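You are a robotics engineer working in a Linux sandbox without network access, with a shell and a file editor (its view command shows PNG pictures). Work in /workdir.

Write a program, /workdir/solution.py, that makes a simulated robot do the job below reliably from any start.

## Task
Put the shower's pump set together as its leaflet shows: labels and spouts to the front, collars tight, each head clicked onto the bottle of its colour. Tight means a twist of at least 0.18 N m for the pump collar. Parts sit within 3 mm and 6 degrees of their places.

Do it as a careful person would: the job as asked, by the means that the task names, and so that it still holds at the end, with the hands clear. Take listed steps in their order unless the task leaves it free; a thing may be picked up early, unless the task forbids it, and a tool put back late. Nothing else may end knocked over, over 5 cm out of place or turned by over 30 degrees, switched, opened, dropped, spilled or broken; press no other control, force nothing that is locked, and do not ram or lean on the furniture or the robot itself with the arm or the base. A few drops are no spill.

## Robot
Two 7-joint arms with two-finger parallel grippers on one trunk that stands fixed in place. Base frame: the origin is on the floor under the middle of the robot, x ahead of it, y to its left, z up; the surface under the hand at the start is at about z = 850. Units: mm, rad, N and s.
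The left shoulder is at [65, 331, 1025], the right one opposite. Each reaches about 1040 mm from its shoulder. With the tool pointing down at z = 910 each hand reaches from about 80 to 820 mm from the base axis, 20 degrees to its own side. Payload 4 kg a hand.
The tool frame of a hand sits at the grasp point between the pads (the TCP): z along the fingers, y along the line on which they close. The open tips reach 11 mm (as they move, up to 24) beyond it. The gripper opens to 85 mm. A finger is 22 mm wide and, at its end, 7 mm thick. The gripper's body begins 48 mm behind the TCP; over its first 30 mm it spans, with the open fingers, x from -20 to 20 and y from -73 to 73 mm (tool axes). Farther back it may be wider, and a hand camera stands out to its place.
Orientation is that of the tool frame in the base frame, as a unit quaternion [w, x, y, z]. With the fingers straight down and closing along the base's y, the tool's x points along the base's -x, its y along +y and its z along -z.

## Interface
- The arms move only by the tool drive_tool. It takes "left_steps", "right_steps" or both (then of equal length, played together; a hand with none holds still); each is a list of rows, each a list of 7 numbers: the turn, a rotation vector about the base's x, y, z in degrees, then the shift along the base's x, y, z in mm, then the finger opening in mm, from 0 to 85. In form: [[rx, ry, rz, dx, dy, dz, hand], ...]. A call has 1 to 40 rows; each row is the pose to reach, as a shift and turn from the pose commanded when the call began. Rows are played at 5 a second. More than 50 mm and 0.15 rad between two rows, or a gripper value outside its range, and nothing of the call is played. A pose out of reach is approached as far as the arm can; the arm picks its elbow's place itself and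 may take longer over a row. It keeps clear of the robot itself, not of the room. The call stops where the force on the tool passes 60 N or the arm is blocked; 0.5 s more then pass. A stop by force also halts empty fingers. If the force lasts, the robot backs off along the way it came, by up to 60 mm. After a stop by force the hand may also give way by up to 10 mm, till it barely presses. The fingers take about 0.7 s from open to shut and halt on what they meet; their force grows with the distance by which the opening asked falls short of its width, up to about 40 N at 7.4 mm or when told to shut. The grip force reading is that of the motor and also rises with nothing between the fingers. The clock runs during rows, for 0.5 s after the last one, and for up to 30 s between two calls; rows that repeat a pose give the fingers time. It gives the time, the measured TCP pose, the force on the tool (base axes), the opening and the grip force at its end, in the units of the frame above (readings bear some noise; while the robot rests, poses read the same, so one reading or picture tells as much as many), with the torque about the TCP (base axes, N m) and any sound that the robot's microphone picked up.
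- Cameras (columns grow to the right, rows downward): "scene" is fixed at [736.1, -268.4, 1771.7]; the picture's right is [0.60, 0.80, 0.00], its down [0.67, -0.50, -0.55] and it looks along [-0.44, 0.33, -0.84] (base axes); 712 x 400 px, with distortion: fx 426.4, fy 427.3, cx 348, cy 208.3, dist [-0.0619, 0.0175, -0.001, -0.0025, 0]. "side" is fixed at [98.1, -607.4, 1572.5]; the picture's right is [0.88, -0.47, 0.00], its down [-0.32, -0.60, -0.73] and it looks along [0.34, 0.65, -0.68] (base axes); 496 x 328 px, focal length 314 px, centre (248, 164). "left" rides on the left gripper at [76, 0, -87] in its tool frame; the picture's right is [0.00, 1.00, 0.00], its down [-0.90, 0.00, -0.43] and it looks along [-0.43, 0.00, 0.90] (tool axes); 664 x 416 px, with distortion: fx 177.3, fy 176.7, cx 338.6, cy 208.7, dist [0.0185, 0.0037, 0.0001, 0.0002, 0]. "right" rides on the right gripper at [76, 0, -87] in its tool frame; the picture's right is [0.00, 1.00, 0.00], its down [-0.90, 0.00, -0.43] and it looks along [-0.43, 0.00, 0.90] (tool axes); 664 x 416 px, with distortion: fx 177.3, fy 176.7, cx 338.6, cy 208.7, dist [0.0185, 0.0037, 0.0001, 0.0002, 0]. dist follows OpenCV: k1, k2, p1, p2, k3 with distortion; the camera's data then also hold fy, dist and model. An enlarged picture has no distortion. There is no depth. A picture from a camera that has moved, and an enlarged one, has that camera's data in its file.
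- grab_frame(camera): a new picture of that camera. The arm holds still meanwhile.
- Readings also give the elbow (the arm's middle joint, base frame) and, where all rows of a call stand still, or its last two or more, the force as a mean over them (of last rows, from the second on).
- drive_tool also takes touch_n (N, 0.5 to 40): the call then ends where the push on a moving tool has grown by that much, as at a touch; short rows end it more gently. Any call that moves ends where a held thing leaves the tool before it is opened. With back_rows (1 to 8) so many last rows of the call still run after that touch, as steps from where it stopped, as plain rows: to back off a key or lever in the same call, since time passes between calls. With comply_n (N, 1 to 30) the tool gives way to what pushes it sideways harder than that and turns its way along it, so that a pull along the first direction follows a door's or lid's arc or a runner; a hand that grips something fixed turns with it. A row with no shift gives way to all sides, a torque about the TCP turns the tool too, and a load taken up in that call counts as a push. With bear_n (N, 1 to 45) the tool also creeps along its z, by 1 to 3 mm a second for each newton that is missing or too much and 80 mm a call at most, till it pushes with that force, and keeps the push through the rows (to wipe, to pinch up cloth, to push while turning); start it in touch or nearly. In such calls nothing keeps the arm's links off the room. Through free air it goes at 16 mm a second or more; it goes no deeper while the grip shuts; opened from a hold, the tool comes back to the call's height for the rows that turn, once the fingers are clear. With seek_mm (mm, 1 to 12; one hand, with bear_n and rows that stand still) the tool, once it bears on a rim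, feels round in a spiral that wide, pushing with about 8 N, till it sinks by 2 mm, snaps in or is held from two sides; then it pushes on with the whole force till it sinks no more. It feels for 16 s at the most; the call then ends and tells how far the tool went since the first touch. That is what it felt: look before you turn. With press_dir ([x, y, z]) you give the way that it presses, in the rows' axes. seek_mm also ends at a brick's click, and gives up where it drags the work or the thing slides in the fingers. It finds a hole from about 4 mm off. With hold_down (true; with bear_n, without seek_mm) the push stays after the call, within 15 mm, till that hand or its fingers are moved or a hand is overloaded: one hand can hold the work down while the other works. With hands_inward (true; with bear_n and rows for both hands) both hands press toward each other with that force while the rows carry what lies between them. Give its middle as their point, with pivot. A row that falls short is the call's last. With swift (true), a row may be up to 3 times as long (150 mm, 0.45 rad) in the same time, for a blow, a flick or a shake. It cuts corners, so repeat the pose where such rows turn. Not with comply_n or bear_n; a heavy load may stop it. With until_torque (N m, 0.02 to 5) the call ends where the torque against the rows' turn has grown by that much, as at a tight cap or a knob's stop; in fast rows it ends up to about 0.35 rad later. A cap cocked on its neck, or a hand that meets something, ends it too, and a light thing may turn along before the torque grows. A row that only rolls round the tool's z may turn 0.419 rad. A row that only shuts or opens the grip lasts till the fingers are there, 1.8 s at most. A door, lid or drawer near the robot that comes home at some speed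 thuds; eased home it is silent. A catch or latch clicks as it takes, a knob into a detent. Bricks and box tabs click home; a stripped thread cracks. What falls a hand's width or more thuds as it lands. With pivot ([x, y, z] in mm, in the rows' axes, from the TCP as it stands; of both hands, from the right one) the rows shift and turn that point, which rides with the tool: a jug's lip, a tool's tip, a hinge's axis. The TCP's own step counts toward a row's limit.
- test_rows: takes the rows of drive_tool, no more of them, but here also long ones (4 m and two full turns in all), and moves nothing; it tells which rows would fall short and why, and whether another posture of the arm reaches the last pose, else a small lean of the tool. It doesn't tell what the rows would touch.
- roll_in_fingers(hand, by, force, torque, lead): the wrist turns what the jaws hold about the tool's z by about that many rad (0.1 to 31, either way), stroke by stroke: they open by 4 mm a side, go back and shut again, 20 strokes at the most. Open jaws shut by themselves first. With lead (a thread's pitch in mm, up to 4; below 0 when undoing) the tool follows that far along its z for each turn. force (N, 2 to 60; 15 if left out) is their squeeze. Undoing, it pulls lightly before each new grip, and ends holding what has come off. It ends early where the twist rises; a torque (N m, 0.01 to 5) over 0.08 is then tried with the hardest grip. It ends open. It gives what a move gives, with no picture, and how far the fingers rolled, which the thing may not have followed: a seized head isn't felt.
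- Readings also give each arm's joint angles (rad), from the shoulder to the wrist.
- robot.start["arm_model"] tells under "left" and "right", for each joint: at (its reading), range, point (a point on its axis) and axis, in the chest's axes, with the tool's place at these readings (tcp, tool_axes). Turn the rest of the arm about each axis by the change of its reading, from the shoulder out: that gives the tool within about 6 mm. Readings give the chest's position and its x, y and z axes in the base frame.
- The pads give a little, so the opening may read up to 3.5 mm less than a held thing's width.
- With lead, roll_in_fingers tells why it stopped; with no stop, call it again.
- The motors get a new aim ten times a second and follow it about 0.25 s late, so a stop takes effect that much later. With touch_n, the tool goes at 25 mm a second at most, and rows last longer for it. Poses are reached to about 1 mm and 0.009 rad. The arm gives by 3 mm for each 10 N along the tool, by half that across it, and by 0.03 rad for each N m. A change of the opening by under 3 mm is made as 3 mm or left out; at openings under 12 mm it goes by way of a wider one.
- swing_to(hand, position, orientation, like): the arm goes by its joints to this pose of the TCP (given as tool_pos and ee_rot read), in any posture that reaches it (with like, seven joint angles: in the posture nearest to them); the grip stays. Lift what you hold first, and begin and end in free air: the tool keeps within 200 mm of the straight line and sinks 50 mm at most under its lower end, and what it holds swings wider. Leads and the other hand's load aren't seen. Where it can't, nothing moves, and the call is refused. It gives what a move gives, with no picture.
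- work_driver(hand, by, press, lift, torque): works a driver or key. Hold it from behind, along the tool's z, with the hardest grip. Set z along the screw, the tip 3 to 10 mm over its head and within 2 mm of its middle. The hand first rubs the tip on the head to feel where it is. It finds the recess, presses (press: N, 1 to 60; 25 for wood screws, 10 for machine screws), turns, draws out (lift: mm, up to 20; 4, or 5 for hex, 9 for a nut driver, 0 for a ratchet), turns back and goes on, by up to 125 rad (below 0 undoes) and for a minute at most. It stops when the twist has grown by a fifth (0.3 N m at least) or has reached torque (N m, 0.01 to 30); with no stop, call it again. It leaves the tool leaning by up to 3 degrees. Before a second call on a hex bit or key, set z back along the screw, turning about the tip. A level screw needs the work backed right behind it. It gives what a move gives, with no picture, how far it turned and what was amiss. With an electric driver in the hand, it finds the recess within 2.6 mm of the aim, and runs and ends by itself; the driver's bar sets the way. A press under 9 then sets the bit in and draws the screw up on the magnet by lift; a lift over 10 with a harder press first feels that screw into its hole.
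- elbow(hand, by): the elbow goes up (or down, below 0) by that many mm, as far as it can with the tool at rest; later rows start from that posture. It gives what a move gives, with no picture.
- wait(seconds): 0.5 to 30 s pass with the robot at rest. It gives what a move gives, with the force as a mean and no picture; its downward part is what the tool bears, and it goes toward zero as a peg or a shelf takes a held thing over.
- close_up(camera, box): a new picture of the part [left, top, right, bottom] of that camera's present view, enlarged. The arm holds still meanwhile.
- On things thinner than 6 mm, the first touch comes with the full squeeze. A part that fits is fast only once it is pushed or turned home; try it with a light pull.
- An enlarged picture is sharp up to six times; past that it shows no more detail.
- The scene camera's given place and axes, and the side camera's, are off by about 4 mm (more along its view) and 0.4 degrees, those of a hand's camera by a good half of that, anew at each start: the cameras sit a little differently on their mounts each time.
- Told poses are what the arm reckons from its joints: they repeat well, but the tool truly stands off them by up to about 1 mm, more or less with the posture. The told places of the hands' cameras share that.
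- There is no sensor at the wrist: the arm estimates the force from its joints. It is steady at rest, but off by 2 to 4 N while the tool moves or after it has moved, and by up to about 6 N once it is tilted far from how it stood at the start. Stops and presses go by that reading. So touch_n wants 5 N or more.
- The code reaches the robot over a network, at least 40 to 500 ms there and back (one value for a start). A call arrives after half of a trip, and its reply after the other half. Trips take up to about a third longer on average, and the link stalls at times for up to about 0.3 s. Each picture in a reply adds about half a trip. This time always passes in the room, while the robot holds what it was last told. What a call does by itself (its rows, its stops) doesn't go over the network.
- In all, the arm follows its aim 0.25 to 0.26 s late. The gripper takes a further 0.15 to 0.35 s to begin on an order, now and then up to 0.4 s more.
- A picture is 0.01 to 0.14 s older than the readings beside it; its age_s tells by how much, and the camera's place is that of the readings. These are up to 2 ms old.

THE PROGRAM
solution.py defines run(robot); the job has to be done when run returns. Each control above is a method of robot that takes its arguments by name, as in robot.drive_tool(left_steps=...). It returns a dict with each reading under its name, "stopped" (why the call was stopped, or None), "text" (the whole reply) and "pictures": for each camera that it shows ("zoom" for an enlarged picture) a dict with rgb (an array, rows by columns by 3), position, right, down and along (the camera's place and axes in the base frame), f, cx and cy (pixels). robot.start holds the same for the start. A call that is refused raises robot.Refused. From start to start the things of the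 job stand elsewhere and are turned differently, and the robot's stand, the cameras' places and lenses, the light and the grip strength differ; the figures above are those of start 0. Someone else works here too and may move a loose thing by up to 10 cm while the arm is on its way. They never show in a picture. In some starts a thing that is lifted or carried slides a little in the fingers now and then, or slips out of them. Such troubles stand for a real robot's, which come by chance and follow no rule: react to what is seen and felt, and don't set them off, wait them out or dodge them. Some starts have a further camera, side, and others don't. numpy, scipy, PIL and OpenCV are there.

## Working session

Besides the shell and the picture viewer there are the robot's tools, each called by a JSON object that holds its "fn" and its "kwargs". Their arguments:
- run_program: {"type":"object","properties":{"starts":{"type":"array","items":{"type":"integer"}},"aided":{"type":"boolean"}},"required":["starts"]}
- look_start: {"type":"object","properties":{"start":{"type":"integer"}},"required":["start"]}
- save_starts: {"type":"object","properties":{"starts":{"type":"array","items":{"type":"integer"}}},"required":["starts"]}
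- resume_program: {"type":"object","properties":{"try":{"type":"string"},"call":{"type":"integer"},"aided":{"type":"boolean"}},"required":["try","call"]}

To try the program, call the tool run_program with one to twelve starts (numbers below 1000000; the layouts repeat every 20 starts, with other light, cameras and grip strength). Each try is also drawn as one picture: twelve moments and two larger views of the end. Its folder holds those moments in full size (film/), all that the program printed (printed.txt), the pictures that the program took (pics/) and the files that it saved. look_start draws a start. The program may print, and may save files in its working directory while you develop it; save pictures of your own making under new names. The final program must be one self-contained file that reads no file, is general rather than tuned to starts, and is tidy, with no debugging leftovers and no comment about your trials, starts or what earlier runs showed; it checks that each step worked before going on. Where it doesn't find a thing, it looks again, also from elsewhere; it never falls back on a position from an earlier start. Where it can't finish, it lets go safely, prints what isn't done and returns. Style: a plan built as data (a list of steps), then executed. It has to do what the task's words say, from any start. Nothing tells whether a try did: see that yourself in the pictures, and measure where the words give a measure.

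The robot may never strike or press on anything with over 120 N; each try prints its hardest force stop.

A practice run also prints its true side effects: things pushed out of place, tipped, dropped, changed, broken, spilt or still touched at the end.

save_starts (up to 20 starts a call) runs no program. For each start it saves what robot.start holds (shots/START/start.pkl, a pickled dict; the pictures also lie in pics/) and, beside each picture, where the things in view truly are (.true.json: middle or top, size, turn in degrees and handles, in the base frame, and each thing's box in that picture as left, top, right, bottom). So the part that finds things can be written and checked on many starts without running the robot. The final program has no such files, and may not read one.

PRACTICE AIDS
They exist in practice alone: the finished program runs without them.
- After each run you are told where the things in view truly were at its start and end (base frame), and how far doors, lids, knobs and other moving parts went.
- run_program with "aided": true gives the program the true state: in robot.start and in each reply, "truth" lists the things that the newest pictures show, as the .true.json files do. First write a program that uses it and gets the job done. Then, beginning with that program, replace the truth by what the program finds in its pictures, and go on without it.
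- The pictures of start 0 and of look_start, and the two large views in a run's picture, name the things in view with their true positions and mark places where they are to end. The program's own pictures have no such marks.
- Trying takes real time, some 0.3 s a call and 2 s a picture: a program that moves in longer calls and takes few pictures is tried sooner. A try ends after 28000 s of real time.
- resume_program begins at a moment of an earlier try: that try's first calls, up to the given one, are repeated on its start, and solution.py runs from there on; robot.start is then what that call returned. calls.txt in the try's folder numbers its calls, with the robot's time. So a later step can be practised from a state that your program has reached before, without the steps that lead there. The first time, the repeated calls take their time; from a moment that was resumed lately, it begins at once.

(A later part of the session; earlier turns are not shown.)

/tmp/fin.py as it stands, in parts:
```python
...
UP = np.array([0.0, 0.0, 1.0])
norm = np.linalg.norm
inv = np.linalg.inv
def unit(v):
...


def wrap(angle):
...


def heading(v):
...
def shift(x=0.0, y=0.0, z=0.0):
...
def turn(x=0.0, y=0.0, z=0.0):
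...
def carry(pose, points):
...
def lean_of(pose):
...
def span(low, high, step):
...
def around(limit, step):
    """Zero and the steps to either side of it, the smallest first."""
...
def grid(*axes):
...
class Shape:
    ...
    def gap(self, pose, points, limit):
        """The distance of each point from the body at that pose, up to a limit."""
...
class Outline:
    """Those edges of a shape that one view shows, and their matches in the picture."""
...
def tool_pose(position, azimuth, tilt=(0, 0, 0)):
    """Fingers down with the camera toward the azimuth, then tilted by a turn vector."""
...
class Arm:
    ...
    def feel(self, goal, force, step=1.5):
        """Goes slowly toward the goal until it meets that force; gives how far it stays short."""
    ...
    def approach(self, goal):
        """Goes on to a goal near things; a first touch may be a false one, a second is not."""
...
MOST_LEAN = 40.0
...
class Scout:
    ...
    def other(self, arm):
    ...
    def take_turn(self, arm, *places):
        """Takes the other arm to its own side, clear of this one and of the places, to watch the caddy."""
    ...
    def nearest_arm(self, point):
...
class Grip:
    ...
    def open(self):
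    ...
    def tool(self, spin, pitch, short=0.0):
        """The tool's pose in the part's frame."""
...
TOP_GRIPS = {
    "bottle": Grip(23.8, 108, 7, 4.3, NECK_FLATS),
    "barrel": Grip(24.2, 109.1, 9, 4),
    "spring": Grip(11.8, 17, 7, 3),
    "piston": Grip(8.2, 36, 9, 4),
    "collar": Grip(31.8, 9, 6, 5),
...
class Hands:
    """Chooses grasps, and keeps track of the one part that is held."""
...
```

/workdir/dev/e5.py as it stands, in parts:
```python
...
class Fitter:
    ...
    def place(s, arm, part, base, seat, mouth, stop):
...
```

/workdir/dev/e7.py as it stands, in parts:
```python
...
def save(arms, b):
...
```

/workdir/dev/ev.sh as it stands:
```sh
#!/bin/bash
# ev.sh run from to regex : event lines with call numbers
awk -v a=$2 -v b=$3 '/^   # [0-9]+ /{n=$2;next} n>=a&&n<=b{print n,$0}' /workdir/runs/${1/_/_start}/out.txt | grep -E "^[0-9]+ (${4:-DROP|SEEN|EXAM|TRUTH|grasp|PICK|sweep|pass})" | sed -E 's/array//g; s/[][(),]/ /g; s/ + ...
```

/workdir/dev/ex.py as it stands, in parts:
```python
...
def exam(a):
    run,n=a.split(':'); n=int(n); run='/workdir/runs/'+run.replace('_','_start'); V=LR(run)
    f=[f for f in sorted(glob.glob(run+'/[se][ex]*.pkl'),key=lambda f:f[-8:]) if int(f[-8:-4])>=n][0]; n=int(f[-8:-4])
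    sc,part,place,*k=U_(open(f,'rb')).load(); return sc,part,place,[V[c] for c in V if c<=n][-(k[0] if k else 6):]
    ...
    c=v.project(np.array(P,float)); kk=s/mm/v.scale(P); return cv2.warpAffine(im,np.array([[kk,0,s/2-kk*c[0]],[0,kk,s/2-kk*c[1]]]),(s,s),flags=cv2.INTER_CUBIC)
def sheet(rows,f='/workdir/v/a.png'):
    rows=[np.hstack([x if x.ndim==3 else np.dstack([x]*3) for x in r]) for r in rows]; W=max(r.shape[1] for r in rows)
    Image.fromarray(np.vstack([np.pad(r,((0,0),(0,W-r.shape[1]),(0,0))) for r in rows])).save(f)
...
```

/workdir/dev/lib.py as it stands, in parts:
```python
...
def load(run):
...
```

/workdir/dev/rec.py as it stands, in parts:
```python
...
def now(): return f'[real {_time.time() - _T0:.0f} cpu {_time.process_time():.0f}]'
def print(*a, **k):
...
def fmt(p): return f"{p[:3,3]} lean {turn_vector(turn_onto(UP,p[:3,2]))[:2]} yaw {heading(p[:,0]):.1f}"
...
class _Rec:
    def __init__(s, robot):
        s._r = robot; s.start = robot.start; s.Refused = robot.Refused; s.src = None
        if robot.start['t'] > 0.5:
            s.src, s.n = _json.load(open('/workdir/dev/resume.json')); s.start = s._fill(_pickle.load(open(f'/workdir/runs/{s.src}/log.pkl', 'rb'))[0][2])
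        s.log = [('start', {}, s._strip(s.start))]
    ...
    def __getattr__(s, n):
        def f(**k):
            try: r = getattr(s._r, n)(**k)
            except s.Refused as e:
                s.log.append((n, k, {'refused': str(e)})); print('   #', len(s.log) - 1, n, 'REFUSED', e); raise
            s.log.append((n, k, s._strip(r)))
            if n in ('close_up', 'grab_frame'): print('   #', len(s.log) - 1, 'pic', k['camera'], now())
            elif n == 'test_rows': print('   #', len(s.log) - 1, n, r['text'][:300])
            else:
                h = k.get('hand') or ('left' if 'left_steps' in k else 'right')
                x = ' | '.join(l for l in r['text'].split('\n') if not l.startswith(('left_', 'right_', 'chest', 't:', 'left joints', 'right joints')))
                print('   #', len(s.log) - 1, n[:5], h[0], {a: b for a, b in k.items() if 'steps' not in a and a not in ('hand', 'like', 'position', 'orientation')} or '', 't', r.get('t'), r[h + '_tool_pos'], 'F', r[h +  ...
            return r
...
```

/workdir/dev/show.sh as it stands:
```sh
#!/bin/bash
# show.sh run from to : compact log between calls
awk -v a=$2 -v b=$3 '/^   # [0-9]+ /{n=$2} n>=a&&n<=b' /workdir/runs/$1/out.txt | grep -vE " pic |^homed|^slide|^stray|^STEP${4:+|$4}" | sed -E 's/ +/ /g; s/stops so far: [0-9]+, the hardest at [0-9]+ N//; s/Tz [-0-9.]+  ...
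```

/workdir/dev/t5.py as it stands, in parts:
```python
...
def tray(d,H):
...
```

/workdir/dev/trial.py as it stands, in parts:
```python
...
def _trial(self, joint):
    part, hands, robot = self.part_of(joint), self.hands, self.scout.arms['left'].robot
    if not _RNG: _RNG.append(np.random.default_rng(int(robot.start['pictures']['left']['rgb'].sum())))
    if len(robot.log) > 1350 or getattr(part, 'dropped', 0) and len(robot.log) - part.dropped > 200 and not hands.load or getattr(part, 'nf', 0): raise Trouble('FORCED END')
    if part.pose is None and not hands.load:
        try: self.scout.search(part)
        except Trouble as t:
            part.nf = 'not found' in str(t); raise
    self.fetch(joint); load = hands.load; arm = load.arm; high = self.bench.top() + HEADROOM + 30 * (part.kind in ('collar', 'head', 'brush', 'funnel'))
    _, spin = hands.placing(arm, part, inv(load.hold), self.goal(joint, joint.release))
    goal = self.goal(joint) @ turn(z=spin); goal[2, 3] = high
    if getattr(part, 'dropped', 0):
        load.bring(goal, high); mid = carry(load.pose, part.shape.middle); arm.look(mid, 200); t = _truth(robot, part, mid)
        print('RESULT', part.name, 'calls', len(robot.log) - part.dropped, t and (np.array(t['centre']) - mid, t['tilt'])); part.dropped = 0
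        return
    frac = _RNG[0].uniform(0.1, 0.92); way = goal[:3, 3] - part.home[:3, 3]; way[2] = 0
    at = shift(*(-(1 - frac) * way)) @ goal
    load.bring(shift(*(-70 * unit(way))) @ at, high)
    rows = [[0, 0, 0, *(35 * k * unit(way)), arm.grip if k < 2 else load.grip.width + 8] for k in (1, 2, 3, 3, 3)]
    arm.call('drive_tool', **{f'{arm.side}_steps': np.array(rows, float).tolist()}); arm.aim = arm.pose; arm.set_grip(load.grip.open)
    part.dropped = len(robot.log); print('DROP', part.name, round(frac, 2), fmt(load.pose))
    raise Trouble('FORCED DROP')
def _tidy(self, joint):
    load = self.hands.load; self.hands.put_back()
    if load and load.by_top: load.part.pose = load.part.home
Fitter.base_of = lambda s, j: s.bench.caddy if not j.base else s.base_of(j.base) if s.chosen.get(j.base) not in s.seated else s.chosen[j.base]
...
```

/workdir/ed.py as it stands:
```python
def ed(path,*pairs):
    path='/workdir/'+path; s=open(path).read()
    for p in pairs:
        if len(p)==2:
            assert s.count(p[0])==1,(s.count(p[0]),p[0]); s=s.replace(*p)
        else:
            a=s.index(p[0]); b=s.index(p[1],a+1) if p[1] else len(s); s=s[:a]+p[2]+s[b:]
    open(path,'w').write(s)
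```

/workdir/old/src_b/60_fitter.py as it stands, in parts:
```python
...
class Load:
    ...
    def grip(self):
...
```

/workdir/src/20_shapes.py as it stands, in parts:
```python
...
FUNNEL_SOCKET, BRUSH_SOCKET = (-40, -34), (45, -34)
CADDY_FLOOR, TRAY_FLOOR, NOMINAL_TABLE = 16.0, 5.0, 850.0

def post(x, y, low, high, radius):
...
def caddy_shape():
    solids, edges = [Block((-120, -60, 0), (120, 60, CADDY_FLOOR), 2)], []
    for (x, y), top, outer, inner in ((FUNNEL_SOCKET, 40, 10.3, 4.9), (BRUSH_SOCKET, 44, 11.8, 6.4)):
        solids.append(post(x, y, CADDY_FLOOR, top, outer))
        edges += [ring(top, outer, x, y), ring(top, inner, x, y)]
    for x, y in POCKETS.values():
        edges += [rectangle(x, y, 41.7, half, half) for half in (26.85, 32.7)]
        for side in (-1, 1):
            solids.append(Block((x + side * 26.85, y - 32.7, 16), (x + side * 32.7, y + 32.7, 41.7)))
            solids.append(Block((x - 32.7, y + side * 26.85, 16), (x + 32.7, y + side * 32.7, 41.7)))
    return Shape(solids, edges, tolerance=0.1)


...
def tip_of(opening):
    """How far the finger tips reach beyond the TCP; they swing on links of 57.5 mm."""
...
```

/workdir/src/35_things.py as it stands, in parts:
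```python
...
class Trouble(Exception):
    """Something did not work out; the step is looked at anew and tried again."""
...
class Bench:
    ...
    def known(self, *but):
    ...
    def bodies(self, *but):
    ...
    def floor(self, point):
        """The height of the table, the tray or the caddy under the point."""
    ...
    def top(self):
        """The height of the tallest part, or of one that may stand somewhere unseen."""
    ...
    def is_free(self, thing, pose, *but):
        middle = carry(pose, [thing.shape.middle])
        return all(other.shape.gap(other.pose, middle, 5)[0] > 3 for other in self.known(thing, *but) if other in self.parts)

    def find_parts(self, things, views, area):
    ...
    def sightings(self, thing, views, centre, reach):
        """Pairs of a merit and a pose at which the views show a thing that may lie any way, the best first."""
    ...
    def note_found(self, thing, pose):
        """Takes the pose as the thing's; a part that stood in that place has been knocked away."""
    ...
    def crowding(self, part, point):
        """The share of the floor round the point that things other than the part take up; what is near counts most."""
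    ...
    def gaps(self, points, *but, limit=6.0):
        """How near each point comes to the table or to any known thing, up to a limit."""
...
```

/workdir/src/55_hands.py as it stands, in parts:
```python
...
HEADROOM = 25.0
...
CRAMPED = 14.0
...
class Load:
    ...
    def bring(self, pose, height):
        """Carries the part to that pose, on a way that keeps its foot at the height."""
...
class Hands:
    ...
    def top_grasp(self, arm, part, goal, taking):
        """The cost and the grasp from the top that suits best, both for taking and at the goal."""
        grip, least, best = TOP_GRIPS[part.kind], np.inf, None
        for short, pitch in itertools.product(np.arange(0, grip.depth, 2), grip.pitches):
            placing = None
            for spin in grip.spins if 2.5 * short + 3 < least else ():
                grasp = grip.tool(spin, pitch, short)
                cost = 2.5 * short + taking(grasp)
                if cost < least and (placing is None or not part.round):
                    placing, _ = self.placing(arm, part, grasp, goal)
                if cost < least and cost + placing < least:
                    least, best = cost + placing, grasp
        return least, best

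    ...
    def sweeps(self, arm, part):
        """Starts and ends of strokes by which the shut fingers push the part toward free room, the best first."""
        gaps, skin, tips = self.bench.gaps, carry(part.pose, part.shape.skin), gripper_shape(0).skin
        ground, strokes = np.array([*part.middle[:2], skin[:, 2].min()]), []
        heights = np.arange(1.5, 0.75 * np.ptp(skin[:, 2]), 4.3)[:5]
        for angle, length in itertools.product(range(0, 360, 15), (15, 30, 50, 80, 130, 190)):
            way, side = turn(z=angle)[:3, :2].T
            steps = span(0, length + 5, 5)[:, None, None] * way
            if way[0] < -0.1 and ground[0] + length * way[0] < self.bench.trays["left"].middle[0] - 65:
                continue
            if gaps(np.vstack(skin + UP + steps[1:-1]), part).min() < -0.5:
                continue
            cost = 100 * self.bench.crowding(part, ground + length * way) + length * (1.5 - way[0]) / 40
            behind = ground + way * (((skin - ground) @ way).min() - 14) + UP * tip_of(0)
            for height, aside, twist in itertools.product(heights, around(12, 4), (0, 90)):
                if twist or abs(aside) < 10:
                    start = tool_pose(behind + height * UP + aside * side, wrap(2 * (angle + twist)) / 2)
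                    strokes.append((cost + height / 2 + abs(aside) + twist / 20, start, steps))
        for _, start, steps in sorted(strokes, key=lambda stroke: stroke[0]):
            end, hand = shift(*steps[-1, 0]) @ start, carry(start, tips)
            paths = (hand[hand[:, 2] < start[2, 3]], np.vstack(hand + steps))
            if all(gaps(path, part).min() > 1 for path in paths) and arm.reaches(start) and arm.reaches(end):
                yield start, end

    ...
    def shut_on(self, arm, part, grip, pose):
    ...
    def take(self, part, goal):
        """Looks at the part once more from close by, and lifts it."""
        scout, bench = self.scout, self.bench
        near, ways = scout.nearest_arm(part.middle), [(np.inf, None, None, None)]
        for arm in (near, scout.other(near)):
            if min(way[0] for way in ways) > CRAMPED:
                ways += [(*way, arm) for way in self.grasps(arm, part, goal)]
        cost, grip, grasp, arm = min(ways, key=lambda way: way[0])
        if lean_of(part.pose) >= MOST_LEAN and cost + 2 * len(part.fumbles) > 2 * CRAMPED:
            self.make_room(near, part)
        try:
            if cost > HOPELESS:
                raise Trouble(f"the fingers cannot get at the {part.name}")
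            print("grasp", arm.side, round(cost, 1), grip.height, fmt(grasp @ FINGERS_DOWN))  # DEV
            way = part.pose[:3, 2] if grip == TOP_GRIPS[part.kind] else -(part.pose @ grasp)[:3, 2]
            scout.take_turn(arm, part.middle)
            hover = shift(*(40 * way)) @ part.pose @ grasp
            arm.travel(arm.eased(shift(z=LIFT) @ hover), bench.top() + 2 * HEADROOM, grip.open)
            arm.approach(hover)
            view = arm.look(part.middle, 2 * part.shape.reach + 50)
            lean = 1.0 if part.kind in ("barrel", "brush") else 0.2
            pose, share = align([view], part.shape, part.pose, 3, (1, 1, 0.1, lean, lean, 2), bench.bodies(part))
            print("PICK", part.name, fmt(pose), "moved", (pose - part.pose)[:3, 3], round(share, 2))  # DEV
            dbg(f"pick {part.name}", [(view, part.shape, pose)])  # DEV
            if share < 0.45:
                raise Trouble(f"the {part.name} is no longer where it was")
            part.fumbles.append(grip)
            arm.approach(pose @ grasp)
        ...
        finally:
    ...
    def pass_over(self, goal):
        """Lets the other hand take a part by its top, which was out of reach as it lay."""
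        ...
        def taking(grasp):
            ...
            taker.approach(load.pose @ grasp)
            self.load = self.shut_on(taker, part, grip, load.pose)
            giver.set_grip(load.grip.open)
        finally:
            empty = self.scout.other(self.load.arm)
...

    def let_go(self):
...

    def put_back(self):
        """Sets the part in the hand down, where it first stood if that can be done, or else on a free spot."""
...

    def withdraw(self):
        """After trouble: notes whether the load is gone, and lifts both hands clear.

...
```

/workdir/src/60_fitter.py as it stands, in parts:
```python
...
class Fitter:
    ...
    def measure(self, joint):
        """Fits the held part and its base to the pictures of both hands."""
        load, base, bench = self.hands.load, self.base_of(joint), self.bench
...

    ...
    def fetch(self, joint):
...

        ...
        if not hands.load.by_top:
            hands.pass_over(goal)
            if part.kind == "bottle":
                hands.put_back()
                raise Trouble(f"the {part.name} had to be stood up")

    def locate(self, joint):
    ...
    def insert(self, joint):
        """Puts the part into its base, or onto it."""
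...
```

```bash
cd /workdir; python - <<'E'
from ed import ed
ed('src/55_hands.py',
('''    def put_back(self):''','''    def withdraw(self):''','''    def resting_pose(self, load):
        """Where the load is best set down: where it first stood, or else on a free spot, if need be of the table."""
        part, bench = load.part, self.bench
        rest = part.home if load.by_top else load.origin
        ground = np.array([*carry(rest, part.shape.middle)[:2], carry(rest, part.shape.skin)[:, 2].min()])
        places, trays = [(0, ground)] * load.by_top, [tray.middle for tray in bench.trays.values()]
        for spot in grid(span(-90, 90, 30) + trays[0][0], span(trays[0][1] + 90, trays[1][1] - 90, 30), [0]):
            spot[2] = bench.floor(spot)
            places.append((15 + bench.table - spot[2] + 100 * bench.crowding(part, spot) + norm(spot - ground) / 50, spot))
        spins = range(0, 360, 30 if part.round else 90) if load.by_top else [0]
        least, best, margins = np.inf, rest, grid((-6, 6), (-6, 6), [2])[:, None]
        for (cost, spot), spin in itertools.product(sorted(places, key=lambda place: place[0]), spins):
            pose = shift(*(spot - ground)) @ rest @ turn(z=spin)
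            room = np.vstack(carry(pose, part.shape.skin) + margins)
            if cost < least and (spot is ground or bench.gaps(room, part).min() > 1):
                cost += self.cost(load.arm, part, load.grip, pose @ inv(load.hold))
                if cost < least:
                    least, best = cost, pose
        return best

    def put_back(self):
        if load := self.load:
            pose, high = self.resting_pose(load), self.bench.top() + HEADROOM
            print("REST", load.part.name, fmt(pose), now())  # DEV
            self.scout.take_turn(load.arm, pose[:3, 3])
            load.bring(shift(z=high - carry(pose, load.part.shape.skin)[:, 2].min()) @ pose, high)
            load.arm.approach(shift(z=5) @ pose @ inv(load.hold))
            load.arm.feel(pose @ inv(load.hold), 6)
            self.let_go()

'''),
('''            self.load = self.shut_on(taker, part, grip, load.pose)
''','''            self.load = self.shut_on(taker, part, grip, load.pose)
            self.load.origin = load.origin
'''))
ed('src/60_fitter.py',('''            hands.pass_over(goal)
            if part.kind == "bottle":
                hands.put_back()
                raise Trouble(f"the {part.name} had to be stood up")
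''','''            hands.pass_over(goal)
        if part.kind == "bottle" and lean_of(hands.load.origin) >= MOST_LEAN:
            hands.put_back()
            raise Trouble(f"the {part.name} had to be stood up")
'''))
ed('src/35_things.py',('''        middle = carry(pose, [thing.shape.middle])
        return all(other.shape.gap(other.pose, middle, 5)[0] > 3 for other in self.known(thing, *but) if other in self.parts)
''','''        middle, others = carry(pose, [thing.shape.middle]), self.known(thing, *but)
        return all(other.shape.gap(other.pose, middle, 5)[0] > 3 for other in others if other in self.parts)
'''))
ed('dev/trial.py',('''    load.bring(shift(*(-70 * unit(way))) @ at, high)''','''    self.scout.take_turn(arm, at[:3, 3] - 70 * unit(way), at[:3, 3] + 40 * unit(way)); load.bring(shift(*(-70 * unit(way))) @ at, high)'''),
('''    load = self.hands.load; self.hands.put_back()
    if load and load.by_top: load.part.pose = load.part.home''','''    load = self.hands.load; pose = load and self.hands.resting_pose(load); self.hands.put_back()
    if load and load.by_top: load.part.pose = load.part.home = pose'''))
E
sed -n '/def resting_pose/,/def withdraw/p' src/55_hands.py | tail -5; sed -i 's#s/stops so far: \[0-9\]+, the hardest at \[0-9\]+ N//#s/stops so far: [0-9]+(, the hardest at [0-9]+ N)?//#' dev/show.sh
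dev/show.sh 041_start121 772 800 "SEEN|EXAM" | grep -v 'op 8[45]' | cut -c1-140 | head -30;  dev/ev.sh 041_121 800 900 "EXAM|SEEN" | cut -c1-110 | head -20
```

```text
            load.arm.approach(shift(z=5) @ pose @ inv(load.hold))
            load.arm.feel(pose @ inv(load.hold), 6)
            self.let_go()

    def withdraw(self):
TRUTH (array([377., -4., 873.]), 93) err (array([-0.65, -0.17, -1.92]), 93)
FOUND piston [380.27 17.44 872.32] lean [ 91.74 -16.64] yaw -79.2
grasp right 40.4 5 [18.99 0.41 8.95] lean [-1.7 78.22] yaw 1.2
 # 781 r [377.2, -2.4, 1035.2] F [-1.3, -0.9, 0.0] op 21.4 0.0  
 # 782 r [376.8, -2.7, 974.9] F [0.4, -1.2, -0.4] op 21.4 0.0  
 # 783 r {8} [376.3, -2.4, 929.0] F [0.3, -1.2, -0.5] op 21.4 0.1  
PICK piston [379.94 17.41 872.33] lean [ 91.76 -16.52] yaw -79.1 moved [-0.33 -0.03 0. ] 0.84
 # 785 r {8} [377.4, 0.3, 917.8] F [-0.9, -0.9, 0.0] op 21.4 0.0   5 : touch
 # 786 r {8} [377.7, 0.8, 917.8] F [-1.3, -0.6, -1.1] op 21.4 0.3   4 : touch
 # 787 r [377.0, 0.6, 1035.6] F [1.9, -0.9, -1.2] op 21.4 0.0  
Could not yet trial the piston of the green bottle: the right hand met something on its way.
 # 788 r [377.6, 0.5, 1069.7] F [0.2, -0.2, -1.6] op 21.4 0.0  
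811 EXAM piston 380 17 872 lean 91 -16 yaw 102 0.97
836 SEEN piston 376 -4.05 871 1.04
848 EXAM piston 380 17 872 lean 91 -16 yaw -27 0.94
867 SEEN piston 376 -3.67 871 1.03
879 EXAM piston 380 17 872 lean 90 -16 yaw 118 0.97
898 SEEN piston 376 -3.67 871 1.07
```

```bash
cd /workdir; python dev/tr.py 041 | cut -c1-130 | head -90
```

```text
121
  113 bottle: shift@149 stood@197 stood@248 stood@300 stood@352 FAIL
  412 spring: shift@465 gone@499 gone@532 gone@565 gone@601 gone@635 FAIL
  650 piston: short@704 short@714 OK
  755 piston: met@787 met@820 met@855 met@886 met@921 met@953 FAIL
  964 collar: NF@1192 FAIL
  1205 head: met@1240 sweep@1270 sweep@1300 sweep@1330 met@1363 FAIL FAIL FAIL
123 the caddy does not show where it was.@122
  177 bottle: stood@227 OK the orange bottle does not show where it was.@300 the orange bottle does not show where it was.@348 the
  621 barrel: sweep@649 sweep@677 sweep@705 sweep@733 sweep@763 sweep@791 FAIL
  804 spring: shift@843 OK(tilt 180)
  893 spring: OK STOP@947 short@951 STOP@961
  999 spring: OK; 1066 piston: OK; 1105 piston: OK; 1175 collar: OK; 1226 collar: NF@1425 FAIL FAIL FAIL FAIL
124
  112 bottle: met@139 nohold@180 OK
  282 barrel: OK; 350 spring: OK; 392 spring: OK; 449 spring: NF@616 FAIL
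  629 piston: OK; 679 piston: sweep@714 OK
  780 collar: NF@963 FAIL
  975 head: OK; 1027 head: OK; 1097 brush: OK; 1160 funnel: shift@1196 OK
127 the orange bottle does not show in its place.@84
  175 bottle: stood@226 stood@278 stood@332 stood@382 FAIL
  441 spring: short@493 short@503 OK
  544 spring: met@576 met@607 met@638 met@669 met@700 met@731 FAIL
  744 piston: OK short@794
  798 piston: met@834 met@865 met@898 met@929 met@960 FAIL
  971 collar: gone@1022 OK
  1119 collar: met@1159 gone@1192 met@1224 nohold@1273 short@1413 FAIL FAIL FAIL FAIL
128 slip@62
  137 bottle: STOP@185 OK gone@252
  284 barrel: NF@401 FAIL
  412 spring: shift@449 OK(tilt 180)
  501 spring: shift@539 OK
  591 spring: OK(tilt 178)
  657 piston: OK STOP@708
  711 piston: shift@754 OK
  821 collar: OK; 869 collar: OK; 935 head: OK; 970 head: OK; 1031 brush: shift@1067 slip@1099 OK
  1165 funnel: OK
132
  115 bottle: stood@164 OK gone@215 gone@280
  311 barrel: OK; 376 spring: sweep@409 OK short@460
  464 spring: OK; 515 spring: sweep@547 shift@585 OK
  651 piston: sweep@683 sweep@713 OK
  762 piston: shift@811 met@841 met@870 OK
  931 collar: NF@1152 FAIL
  1165 head: OK; 1220 head: sweep@1252 met@1286 met@1320 hopeless@1349 hopeless@1375 FAIL FAIL FAIL
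135
  123 bottle: stood@176 met@206 slip@247 shift@249 stood@301 shift@345 FAIL gone@351
  438 spring: OK; 540 spring: shift@577 OK
  628 spring: OK(tilt 179)
  693 piston: OK; 730 piston: met@762 met@793 met@824 OK
  889 collar: met@924 met@1012 gone@1047 met@1081 met@1211 FAIL
  1227 head: OK; 1276 head: OK; 1341 brush: OK FAIL
137
  120 bottle: OK; 224 barrel: OK; 284 spring: NF@447 FAIL
  459 piston: sweep@492 sweep@524 sweep@556 sweep@585 sweep@617 OK STOP@670 short@681
  717 piston: OK; 786 collar: OK; 835 collar: OK; 925 head: sweep@1008 shift@1046 OK
  1097 head: OK; 1163 brush: OK; 1228 funnel: STOP@1268 STOP@1273 STOP@1278 shift@1286 nohold@1318 nohold@1351 FAIL
```

```bash
cd /workdir; cat > dev/pk.py <<'E'
import sys,pickle,glob,cv2,numpy as np,os
from PIL import Image
ims=[]
for a in sys.argv[1:]:
    run,n=a.split(':'); d='/workdir/runs/'+run.replace('_','_start'); L=pickle.load(open(d+'/log.pkl','rb'))
    ex=max(int(os.path.basename(f)[2:6]) for f in glob.glob(d+'/ex*.pkl') if int(os.path.basename(f)[2:6])<=int(n))
    idx=[i for i in range(ex,ex-16,-1) if L[i][0]=='close_up']
    se=max(int(os.path.basename(f)[2:6]) for f in glob.glob(d+'/[se][ex]*.pkl') if int(os.path.basename(f)[2:6])<ex)
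    idx=[i for i in idx if i>se]
    for i in (idx[-1],idx[0]):
        im=cv2.imdecode(L[i][2]['pictures']['zoom']['png'],1); h,w=im.shape[:2]; im=cv2.resize(im[:,(w-h)//2:(w+h)//2],(260,260),interpolation=cv2.INTER_AREA)
        cv2.putText(im,a[4:],(3,14),0,0.5,(255,0,255),1); ims.append(im)
while len(ims)%6: ims.append(0*ims[0])
Image.fromarray(np.vstack([np.hstack(ims[i:i+6]) for i in range(0,len(ims),6)])).save('/workdir/v/a.png')
E
rm -f v/*.png; python dev/pk.py 041_121:532 041_121:820 041_121:1240 041_123:677 041_127:607 041_127:865 041_127:1159 041_132:1286 041_135:924
```

```text
(no output)
```

View /workdir/v/a.png

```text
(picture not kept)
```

```bash
cd /workdir; for a in "121 520 533" "123 665 678" "127 596 608" "127 853 866" "132 1274 1287"; do set -- $a; echo "== $1"; dev/show.sh 041_start$1 $2 $3 "SEEN|FOUND|Could" | grep -v 'op 8[45]' | grep -vE '^ # [0-9]+ [lr] \[' | cut -c1-130; done; grep "fixture caddy" runs/041_start123/out.txt runs/041_start127/out.txt | cut -c1-120; cat dev/g3.py
```

```text
== 121
EXAM spring [313.86 287.96 860.57] lean [62.25 65. ] yaw -43.8 0.97
TRUTH (array([321., 280., 861.]), 90) err (array([ 0.69, 0.45, -0.43]), 90)
grasp left 19.1 11 [-19.4 0. 11. ] lean [ -0. -90.] yaw 23.4
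 # 530 l {8} [322.1, 280.5, 920.2] F [-1.7, 2.0, 1.9] op 21.4 0.0  
PICK spring [313.86 287.96 860.57] lean [62.25 65. ] yaw -43.8 moved [0. 0. 0.] 0.0
== 123
EXAM barrel [482.12 206.2 853.78] lean [14.55 84.54] yaw 47.5 0.85
TRUTH (array([537., 196., 858.]), 86) err (array([-0.77, 0.9 , -0.26]), 86)
sweep [510.68 241.16 887.75] lean [-0. 0.] yaw -60.0 [ 10. -17.32] [real 3159 cpu 751]
 # 674 l {8} [510.7, 241.6, 887.8] F [-1.8, -0.9, 1.0] op 0.0 30.8  
 # 675 l {8} [521.2, 224.3, 887.8] F [-1.8, -1.4, 0.1] op 0.0 30.9  
== 127
EXAM spring [331.34 -25.86 865.43] lean [0.06 0.67] yaw 2.4 1.07
TRUTH (array([332., -26., 879.]), 0) err (array([-0.53, 0.12, -2.72]), 1)
grasp right 49.1 17 [ 0. 0. 35.9] lean [-0. 0.] yaw -45.0
 # 603 r {8} [332.1, -25.9, 941.2] F [0.8, -0.1, 0.5] op 22.1 0.1  
PICK spring [330.19 -24.68 865.43] lean [0.1 0.64] yaw -1.5 moved [-1.16 1.18 0.01] 0.73
 # 605 r {8} [331.7, -25.1, 915.8] F [2.1, -0.3, 0.9] op 22.1 0.1   8 : touch
 # 606 r {8} [331.4, -25.0, 916.0] F [1.5, -0.5, 0.0] op 22.1 0.1   3 : touch
== 127
EXAM piston [345.14 -15.67 872.59] lean [-86.27 36.08] yaw -137.0 1.07
TRUTH (array([354., 5., 873.]), 93) err (array([-0.39, -0.41, -1.76]), 94)
grasp right 45.9 11 [-17.04 -9.22 9.97] lean [ 44.27 -81.84] yaw -151.6
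 # 861 r {8} [376.4, -16.7, 923.5] F [0.6, -0.3, 1.1] op 22.1 0.0  
PICK piston [343.41 -15.46 872.63] lean [-86.48 35.73] yaw -136.4 moved [-1.73 0.21 0.04] 0.79
 # 863 r {8} [372.9, -15.0, 917.3] F [0.3, 0.4, 3.0] op 22.1 0.0   4 : touch
 # 864 r {8} [372.0, -15.1, 917.3] F [0.0, 0.2, 3.4] op 22.1 0.0   4 : touch
== 132
EXAM green head [370.35 -59.98 876.81] lean [-47.37 75.11] yaw 128.9 1.04
TRUTH None err None
grasp right 46.6 -5 [15.4 2.78 -4.67] lean [-15.77 87.38] yaw -169.8
 # 1282 r {8} [365.6, -62.1, 932.5] F [0.6, 2.6, -0.5] op 31.7 0.1  
PICK green head [369.49 -60.57 876.81] lean [-46.56 75.61] yaw 128.3 moved [-0.86 -0.59 0. ] 0.96
 # 1284 r {8} [365.5, -63.1, 917.2] F [-1.2, 2.7, 1.2] op 31.7 0.3   6 : touch
 # 1285 r {8} [365.6, -62.6, 917.2] F [-0.9, 3.1, -0.2] op 31.7 0.1   4 : touch
runs/041_start123/out.txt:fixture caddy [446.85 133.94 850.  ] lean [0. 0.] yaw -17.9 0.75 1
runs/041_start123/out.txt:fixture caddy [449.91 138.2  849.73] lean [0. 0.] yaw -20.8 0.73 1
runs/041_start123/out.txt:fixture caddy [450.23 137.48 849.73] lean [0. 0.] yaw -20.9 0.85 1
runs/041_start123/out.txt:fixture caddy [450.37 137.35 849.73] lean [0. 0.] yaw -20.9 0.84 1
runs/041_start123/out.txt:fixture caddy [450.26 137.33 849.73] lean [0. 0.] yaw -20.9 0.85 1
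runs/041_start123/out.txt:fixture caddy [450.33 137.38 849.73] lean [0. 0.] yaw -20.9 0.85 1
runs/041_start123/out.txt:fixture caddy [450.22 137.44 849.73] lean [0. 0.] yaw -20.9 0.85 1
runs/041_start123/out.txt:fixture caddy [450.35 137.57 849.73] lean [0. 0.] yaw -20.9 0.84 1
runs/041_start123/out.txt:fixture caddy [450.19 137.43 849.73] lean [0. 0.] yaw -20.9 0.85 1
runs/041_start127/out.txt:fixture caddy [370.25  52.83 850.  ] lean [0. 0.] yaw 56.3 0.64 1
from ex import *
import lib
lib.print=lambda *a:0
for a in sys.argv[1:]:
    sc,part,place,views=exam(a); B=sc.bench; part.fumbles=[]; m,pose=B.sightings(part,views,place,part.shape.reach+15)[0]; B.note_found(part,pose); H=Hands(sc)
    t=time.time(); W=list(H.grasps(sc.nearest_arm(place),part,B.caddy.pose@shift(z=150))); c,g,G=min(W,key=lambda w:w[0])
    print(a,part.name,round(m,2),'lean',round(lean_of(pose),1),len(W),f'{time.time()-t:.0f}s cost',round(c,1),g.width,g.height,g.depth,'hand lean',round(180-lean_of(pose@G),1),end=' ')
    if c>28: t=time.time(); s,e=next(H.sweeps(sc.nearest_arm(place),part),(None,None)); print('sweep',s is not None and (e-s)[:2,3],f'{time.time()-t:.0f}s',end='')
    print(flush=True)
```

```bash
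cd /workdir/dev; sed -n 1,14p ex.py | cut -c1-260; ls ../runs/041_start127/ex0[568]*.pkl ../runs/041_start132/ex12*.pkl ../runs/041_start123/ex06*.pkl | xargs -n1 basename | tr '\n' ' '; cat > /tmp/g4.py <<'E'
import sys; sys.path.insert(0,'/workdir/dev')
from ex import *
import lib
lib.print=lambda *a:0
a=sys.argv[1]
sc,part,place,views=exam(a); B=sc.bench; part.fumbles=[]; m,pose=B.sightings(part,views,place,part.shape.reach+15)[0]; B.note_found(part,pose); H=Hands(sc)
print('in caddy',carry(inv(B.caddy.pose),part.middle),heading(pose[:,0]))
for t in B.known(part):
    if norm(t.middle-part.middle)<130: print(t.name,carry(inv(B.caddy.pose),t.middle))
g=TOP_GRIPS[part.kind]; arm=sc.nearest_arm(place)
for pitch in (0,15,30,-15,-30):
    print(pitch,' '.join('%2.0f'%min(99,H.cost(arm,part,g,pose@g.tool(s,pitch,2))) for s in g.spins))
E
python /tmp/g4.py 041_127:$(ls ../runs/041_start127/ex0[56]*.pkl | sed -n 3p | grep -oE '[0-9]{4}' | tail -1)
```

```text
from lib import *
import functools
@functools.lru_cache(2)
def LR(run): return loadrun(run)[0]
def exam(a):
    run,n=a.split(':'); n=int(n); run='/workdir/runs/'+run.replace('_','_start'); V=LR(run)
    f=[f for f in sorted(glob.glob(run+'/[se][ex]*.pkl'),key=lambda f:f[-8:]) if int(f[-8:-4])>=n][0]; n=int(f[-8:-4])
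    sc,part,place,*k=U_(open(f,'rb')).load(); return sc,part,place,[V[c] for c in V if c<=n][-(k[0] if k else 6):]
def crop(v,im,P,mm,s=200):
    c=v.project(np.array(P,float)); kk=s/mm/v.scale(P); return cv2.warpAffine(im,np.array([[kk,0,s/2-kk*c[0]],[0,kk,s/2-kk*c[1]]]),(s,s),flags=cv2.INTER_CUBIC)
def sheet(rows,f='/workdir/v/a.png'):
    rows=[np.hstack([x if x.ndim==3 else np.dstack([x]*3) for x in r]) for r in rows]; W=max(r.shape[1] for r in rows)
    Image.fromarray(np.vstack([np.pad(r,((0,0),(0,W-r.shape[1]),(0,0))) for r in rows])).save(f)
if __name__=='__main__':
ex0643.pkl ex0671.pkl ex0699.pkl ex0529.pkl ex0569.pkl ex0600.pkl ex0631.pkl ex0662.pkl ex0693.pkl ex0827.pkl ex0858.pkl ex0889.pkl ex1246.pkl ex1279.pkl in caddy [-88.81 -17.25  26.34] 2.3952427564715424
caddy [ 0. -0. 22.]
orange bottle [-75.44  24.01  75.52]
green bottle [-0.57 24.16 75.58]
barrel [-75.07  24.01  79.63]
barrel [-0.37 25.05 79.42]
spring [-168.26  -68.63   10.54]
0 53 58 61 61 54 53 50 47 44 42 45 52 54 99 99 99 99 99 99 47 43 41 44 50
15 60 62 62 53 49 47 43 42 41 41 41 99 99 99 99 99 99 99 99 99 57 57 60 61
30 62 63 54 49 48 47 44 43 42 42 99 99 99 99 99 99 99 99 99 99 99 64 62 62
-15 44 51 58 61 62 58 62 58 58 57 61 63 62 63 99 99 99 47 43 42 40 40 40 40
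-30 42 50 51 59 63 64 63 62 61 65 63 63 64 64 55 99 48 47 44 43 41 41 40 41
```

```bash
cd /workdir; cat > /tmp/a.py <<'E'
import pickle,numpy as np
for s,n0,n1,kind in ((124,449,616,'spring'),(124,780,963,'collar'),(128,284,401,'barrel'),(132,931,1152,'collar'),(137,284,447,'spring'),(123,1226,1425,'collar')):
    L=pickle.load(open(f'/workdir/runs/041_start{s}/log.pkl','rb')); S={}
    for n in range(n0+2,n1):
        T=L[n][2].get('truth')
        if not T: continue
        T=T['things'] if isinstance(T,dict) else T
        for t in T:
            if 'caddy' in t['name']: c=t
            if kind in t['name'] and 'centre' in t: S[tuple(t['centre'])]=t['tilt']
    a=np.radians(c.get('turn',c.get('yaw'))); R=np.array([[np.cos(a),np.sin(a)],[-np.sin(a),np.cos(a)]])
    print(s,kind,'caddy',c['centre'],[(tuple(map(int,k)),v,(R@(np.array(k[:2])-c['centre'][:2])).astype(int).tolist()) for k,v in S.items() if v or np.hypot(*(np.array(k[:2])-c['centre'][:2]))<150])
E
python /tmp/a.py; for r in 038 039; do cat runs/${r}_*/out.txt | grep '^grasp' | awk '{k=$4; if($3>m[k])m[k]=$3; s[k]+=$3; n[k]++} END{for(k in m) printf "%s max %.1f mean %.1f | ",k,m[k],s[k]/n[k]; print ""}'; done
```

```text
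124 spring caddy [396.0, -57.0, 872.0] [((133, -75, 746), 90, [-173, -198]), ((438, -68, 898), 90, [37, 21])]
124 collar caddy [396.0, -57.0, 872.0] []
128 barrel caddy [378.0, -9.0, 872.0] [((172, -199, 748), 86, [137, 244]), ((443, -55, 929), 0, [-76, 23]), ((370, -31, 929), 0, [0, 23])]
132 collar caddy [409.0, -39.0, 872.0] [((430, -79, 907), 95, [38, 24])]
137 spring caddy [532.0, 123.0, 872.0] [((124, 114, 52), 90, [5, 408])]
123 collar caddy [451.0, 137.0, 872.0] []
109.1 max 4.6 mean 4.1 | 9 max 12.9 mean 6.3 | 10 max 16.9 mean 5.0 | 17 max 17.1 mean 9.7 | 36 max 1.5 mean 0.1 | 51 max 2.9 mean 2.1 | 70 max 2.7 mean 2.7 | 95 max 1.3 mean 0.5 | 108 max 1.7 mean 0.6 | 
-3.5 max 45.7 mean 41.1 | 109.1 max 4.8 mean 4.1 | 6 max 0.1 mean 0.1 | 9 max 13.1 mean 6.6 | 10 max 43.2 mean 10.0 | 17 max 66.5 mean 14.3 | 36 max 1.7 mean 0.4 | 51 max 2.5 mean 1.9 | 95 max 1.1 mean 0.4 | 108 max 1.8 mean 0.9 | 
```

```bash
cd /workdir; python - <<'E'
from ed import ed
ed('src/20_shapes.py',('CADDY_FLOOR, TRAY_FLOOR, NOMINAL_TABLE = 16.0, 5.0, 850.0','CADDY_FLOOR, TRAY_FLOOR, NOMINAL_TABLE = 18.0, 5.0, 850.0'),
('(120, 60, CADDY_FLOOR), 2)','(120, 60, 16), 2)'),('post(x, y, CADDY_FLOOR, top, outer)','post(x, y, 16, top, outer)'))
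ed('src/55_hands.py',
('''        for short, pitch in itertools.product(np.arange(0, grip.depth, 2), grip.pitches):
            placing = None
            for spin in grip.spins if 2.5 * short + 3 < least else ():
                grasp = grip.tool(spin, pitch, short)
                cost = 2.5 * short + taking(grasp)
''','''        for aside, short, pitch in itertools.product(around(6, 6), np.arange(0, grip.depth, 2), grip.pitches):
            placing, weakness = None, 2.5 * (short + abs(aside))
            for spin in grip.spins if weakness + 3 < least else ():
                grasp = grip.tool(spin, pitch, short) @ shift(x=aside)
                cost = weakness + taking(grasp)
'''),
('''            behind = ground + way * (((skin - ground) @ way).min() - 14) + UP * tip_of(0)
            for height, aside, twist in itertools.product(heights, around(12, 4), (0, 90)):
                if twist or abs(aside) < 10:
                    start = tool_pose(behind + height * UP + aside * side, wrap(2 * (angle + twist)) / 2)
                    strokes.append((cost + height / 2 + abs(aside) + twist / 20, start, steps))
''','''            along, across, above = ((skin - ground) @ turn(z=angle)[:3, :3]).T
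            for height, aside, (twist, half) in itertools.product(heights, asides, ((0, 6), (90, 10))):
                if np.any((abs(across - aside) < half - 2) & (above > height + 2.5)):
                    behind = along[abs(across - aside) < 16].min() - 14
                    tip = ground + behind * way + aside * side + (height + tip_of(0)) * UP
                    start = tool_pose(tip, wrap(2 * (angle + twist)) / 2)
                    strokes.append((cost + height / 2 + abs(aside) + twist / 20, start, steps))
'''),
('''        heights = np.arange(1.5, 0.75 * np.ptp(skin[:, 2]), 4.3)[:5]
''','''        heights, asides = np.arange(1.5, 0.75 * np.ptp(skin[:, 2]), 4.3)[:5], around(part.shape.reach, 4)
'''),
('''        if lean_of(part.pose) >= MOST_LEAN and cost + 2 * len(part.fumbles) > 2 * CRAMPED:
''','''        if part.pose is not part.home and cost + 2 * len(part.fumbles) > 2 * CRAMPED:
'''),
('''            if share < 0.45:
                raise Trouble(f"the {part.name} is no longer where it was")
''','''            if Outline(view, part.shape, pose, bench.bodies(part)).count < 25:
                pose = part.pose
            elif share < 0.45:
                raise Trouble(f"the {part.name} is no longer where it was")
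'''))
E
grep -n CADDY_FLOOR src/*.py | cut -c1-140; cd dev; timeout 560 python g3.py 041_127:600 041_127:858 041_132:1279 041_132:1246 041_123:671 041_123:643 041_137:486 041_137:520
```

```text
src/20_shapes.py:7:CADDY_FLOOR, TRAY_FLOOR, NOMINAL_TABLE = 18.0, 5.0, 850.0
src/35_things.py:152:        for base, height in [(self.caddy, CADDY_FLOOR), *((tray, TRAY_FLOOR) for tray in self.trays.values())]:
041_127:600 spring 1.11 lean 0.0 1 2s cost 21.4 11.8 17 7 hand lean 0.0 
041_127:858 piston 1.1 lean 93.5 678 2s cost 42.6 12.1 5 4.5 hand lean 30.0 sweep False 1s
041_132:1279 green head 1.05 lean 88.8 540 1s cost 46.6 22 -5 8 hand lean 0.0 sweep False 2s
041_132:1246 green head 1.06 lean 89.4 540 1s cost 48.4 22 -5 8 hand lean 15.0 sweep [14.14 14.14] 1s
041_123:671 barrel 0.85 lean 85.8 720 1s cost 34.2 18 80 6 hand lean 15.0 sweep [-17.32 -10.  ] 2s
041_123:643 barrel 0.86 lean 85.8 720 1s cost 35.0 18 80 6 hand lean 15.0 sweep [-17.32 -10.  ] 1s
041_137:486 piston 1.13 lean 93.4 678 1s cost 42.8 12.1 11 4.5 hand lean 30.0 sweep [ 0. 20.] 5s
041_137:520 piston 1.06 lean 94.3 678 1s cost 40.7 12.1 5 4.5 hand lean 30.0 sweep [ 5.18 19.32] 3s
```

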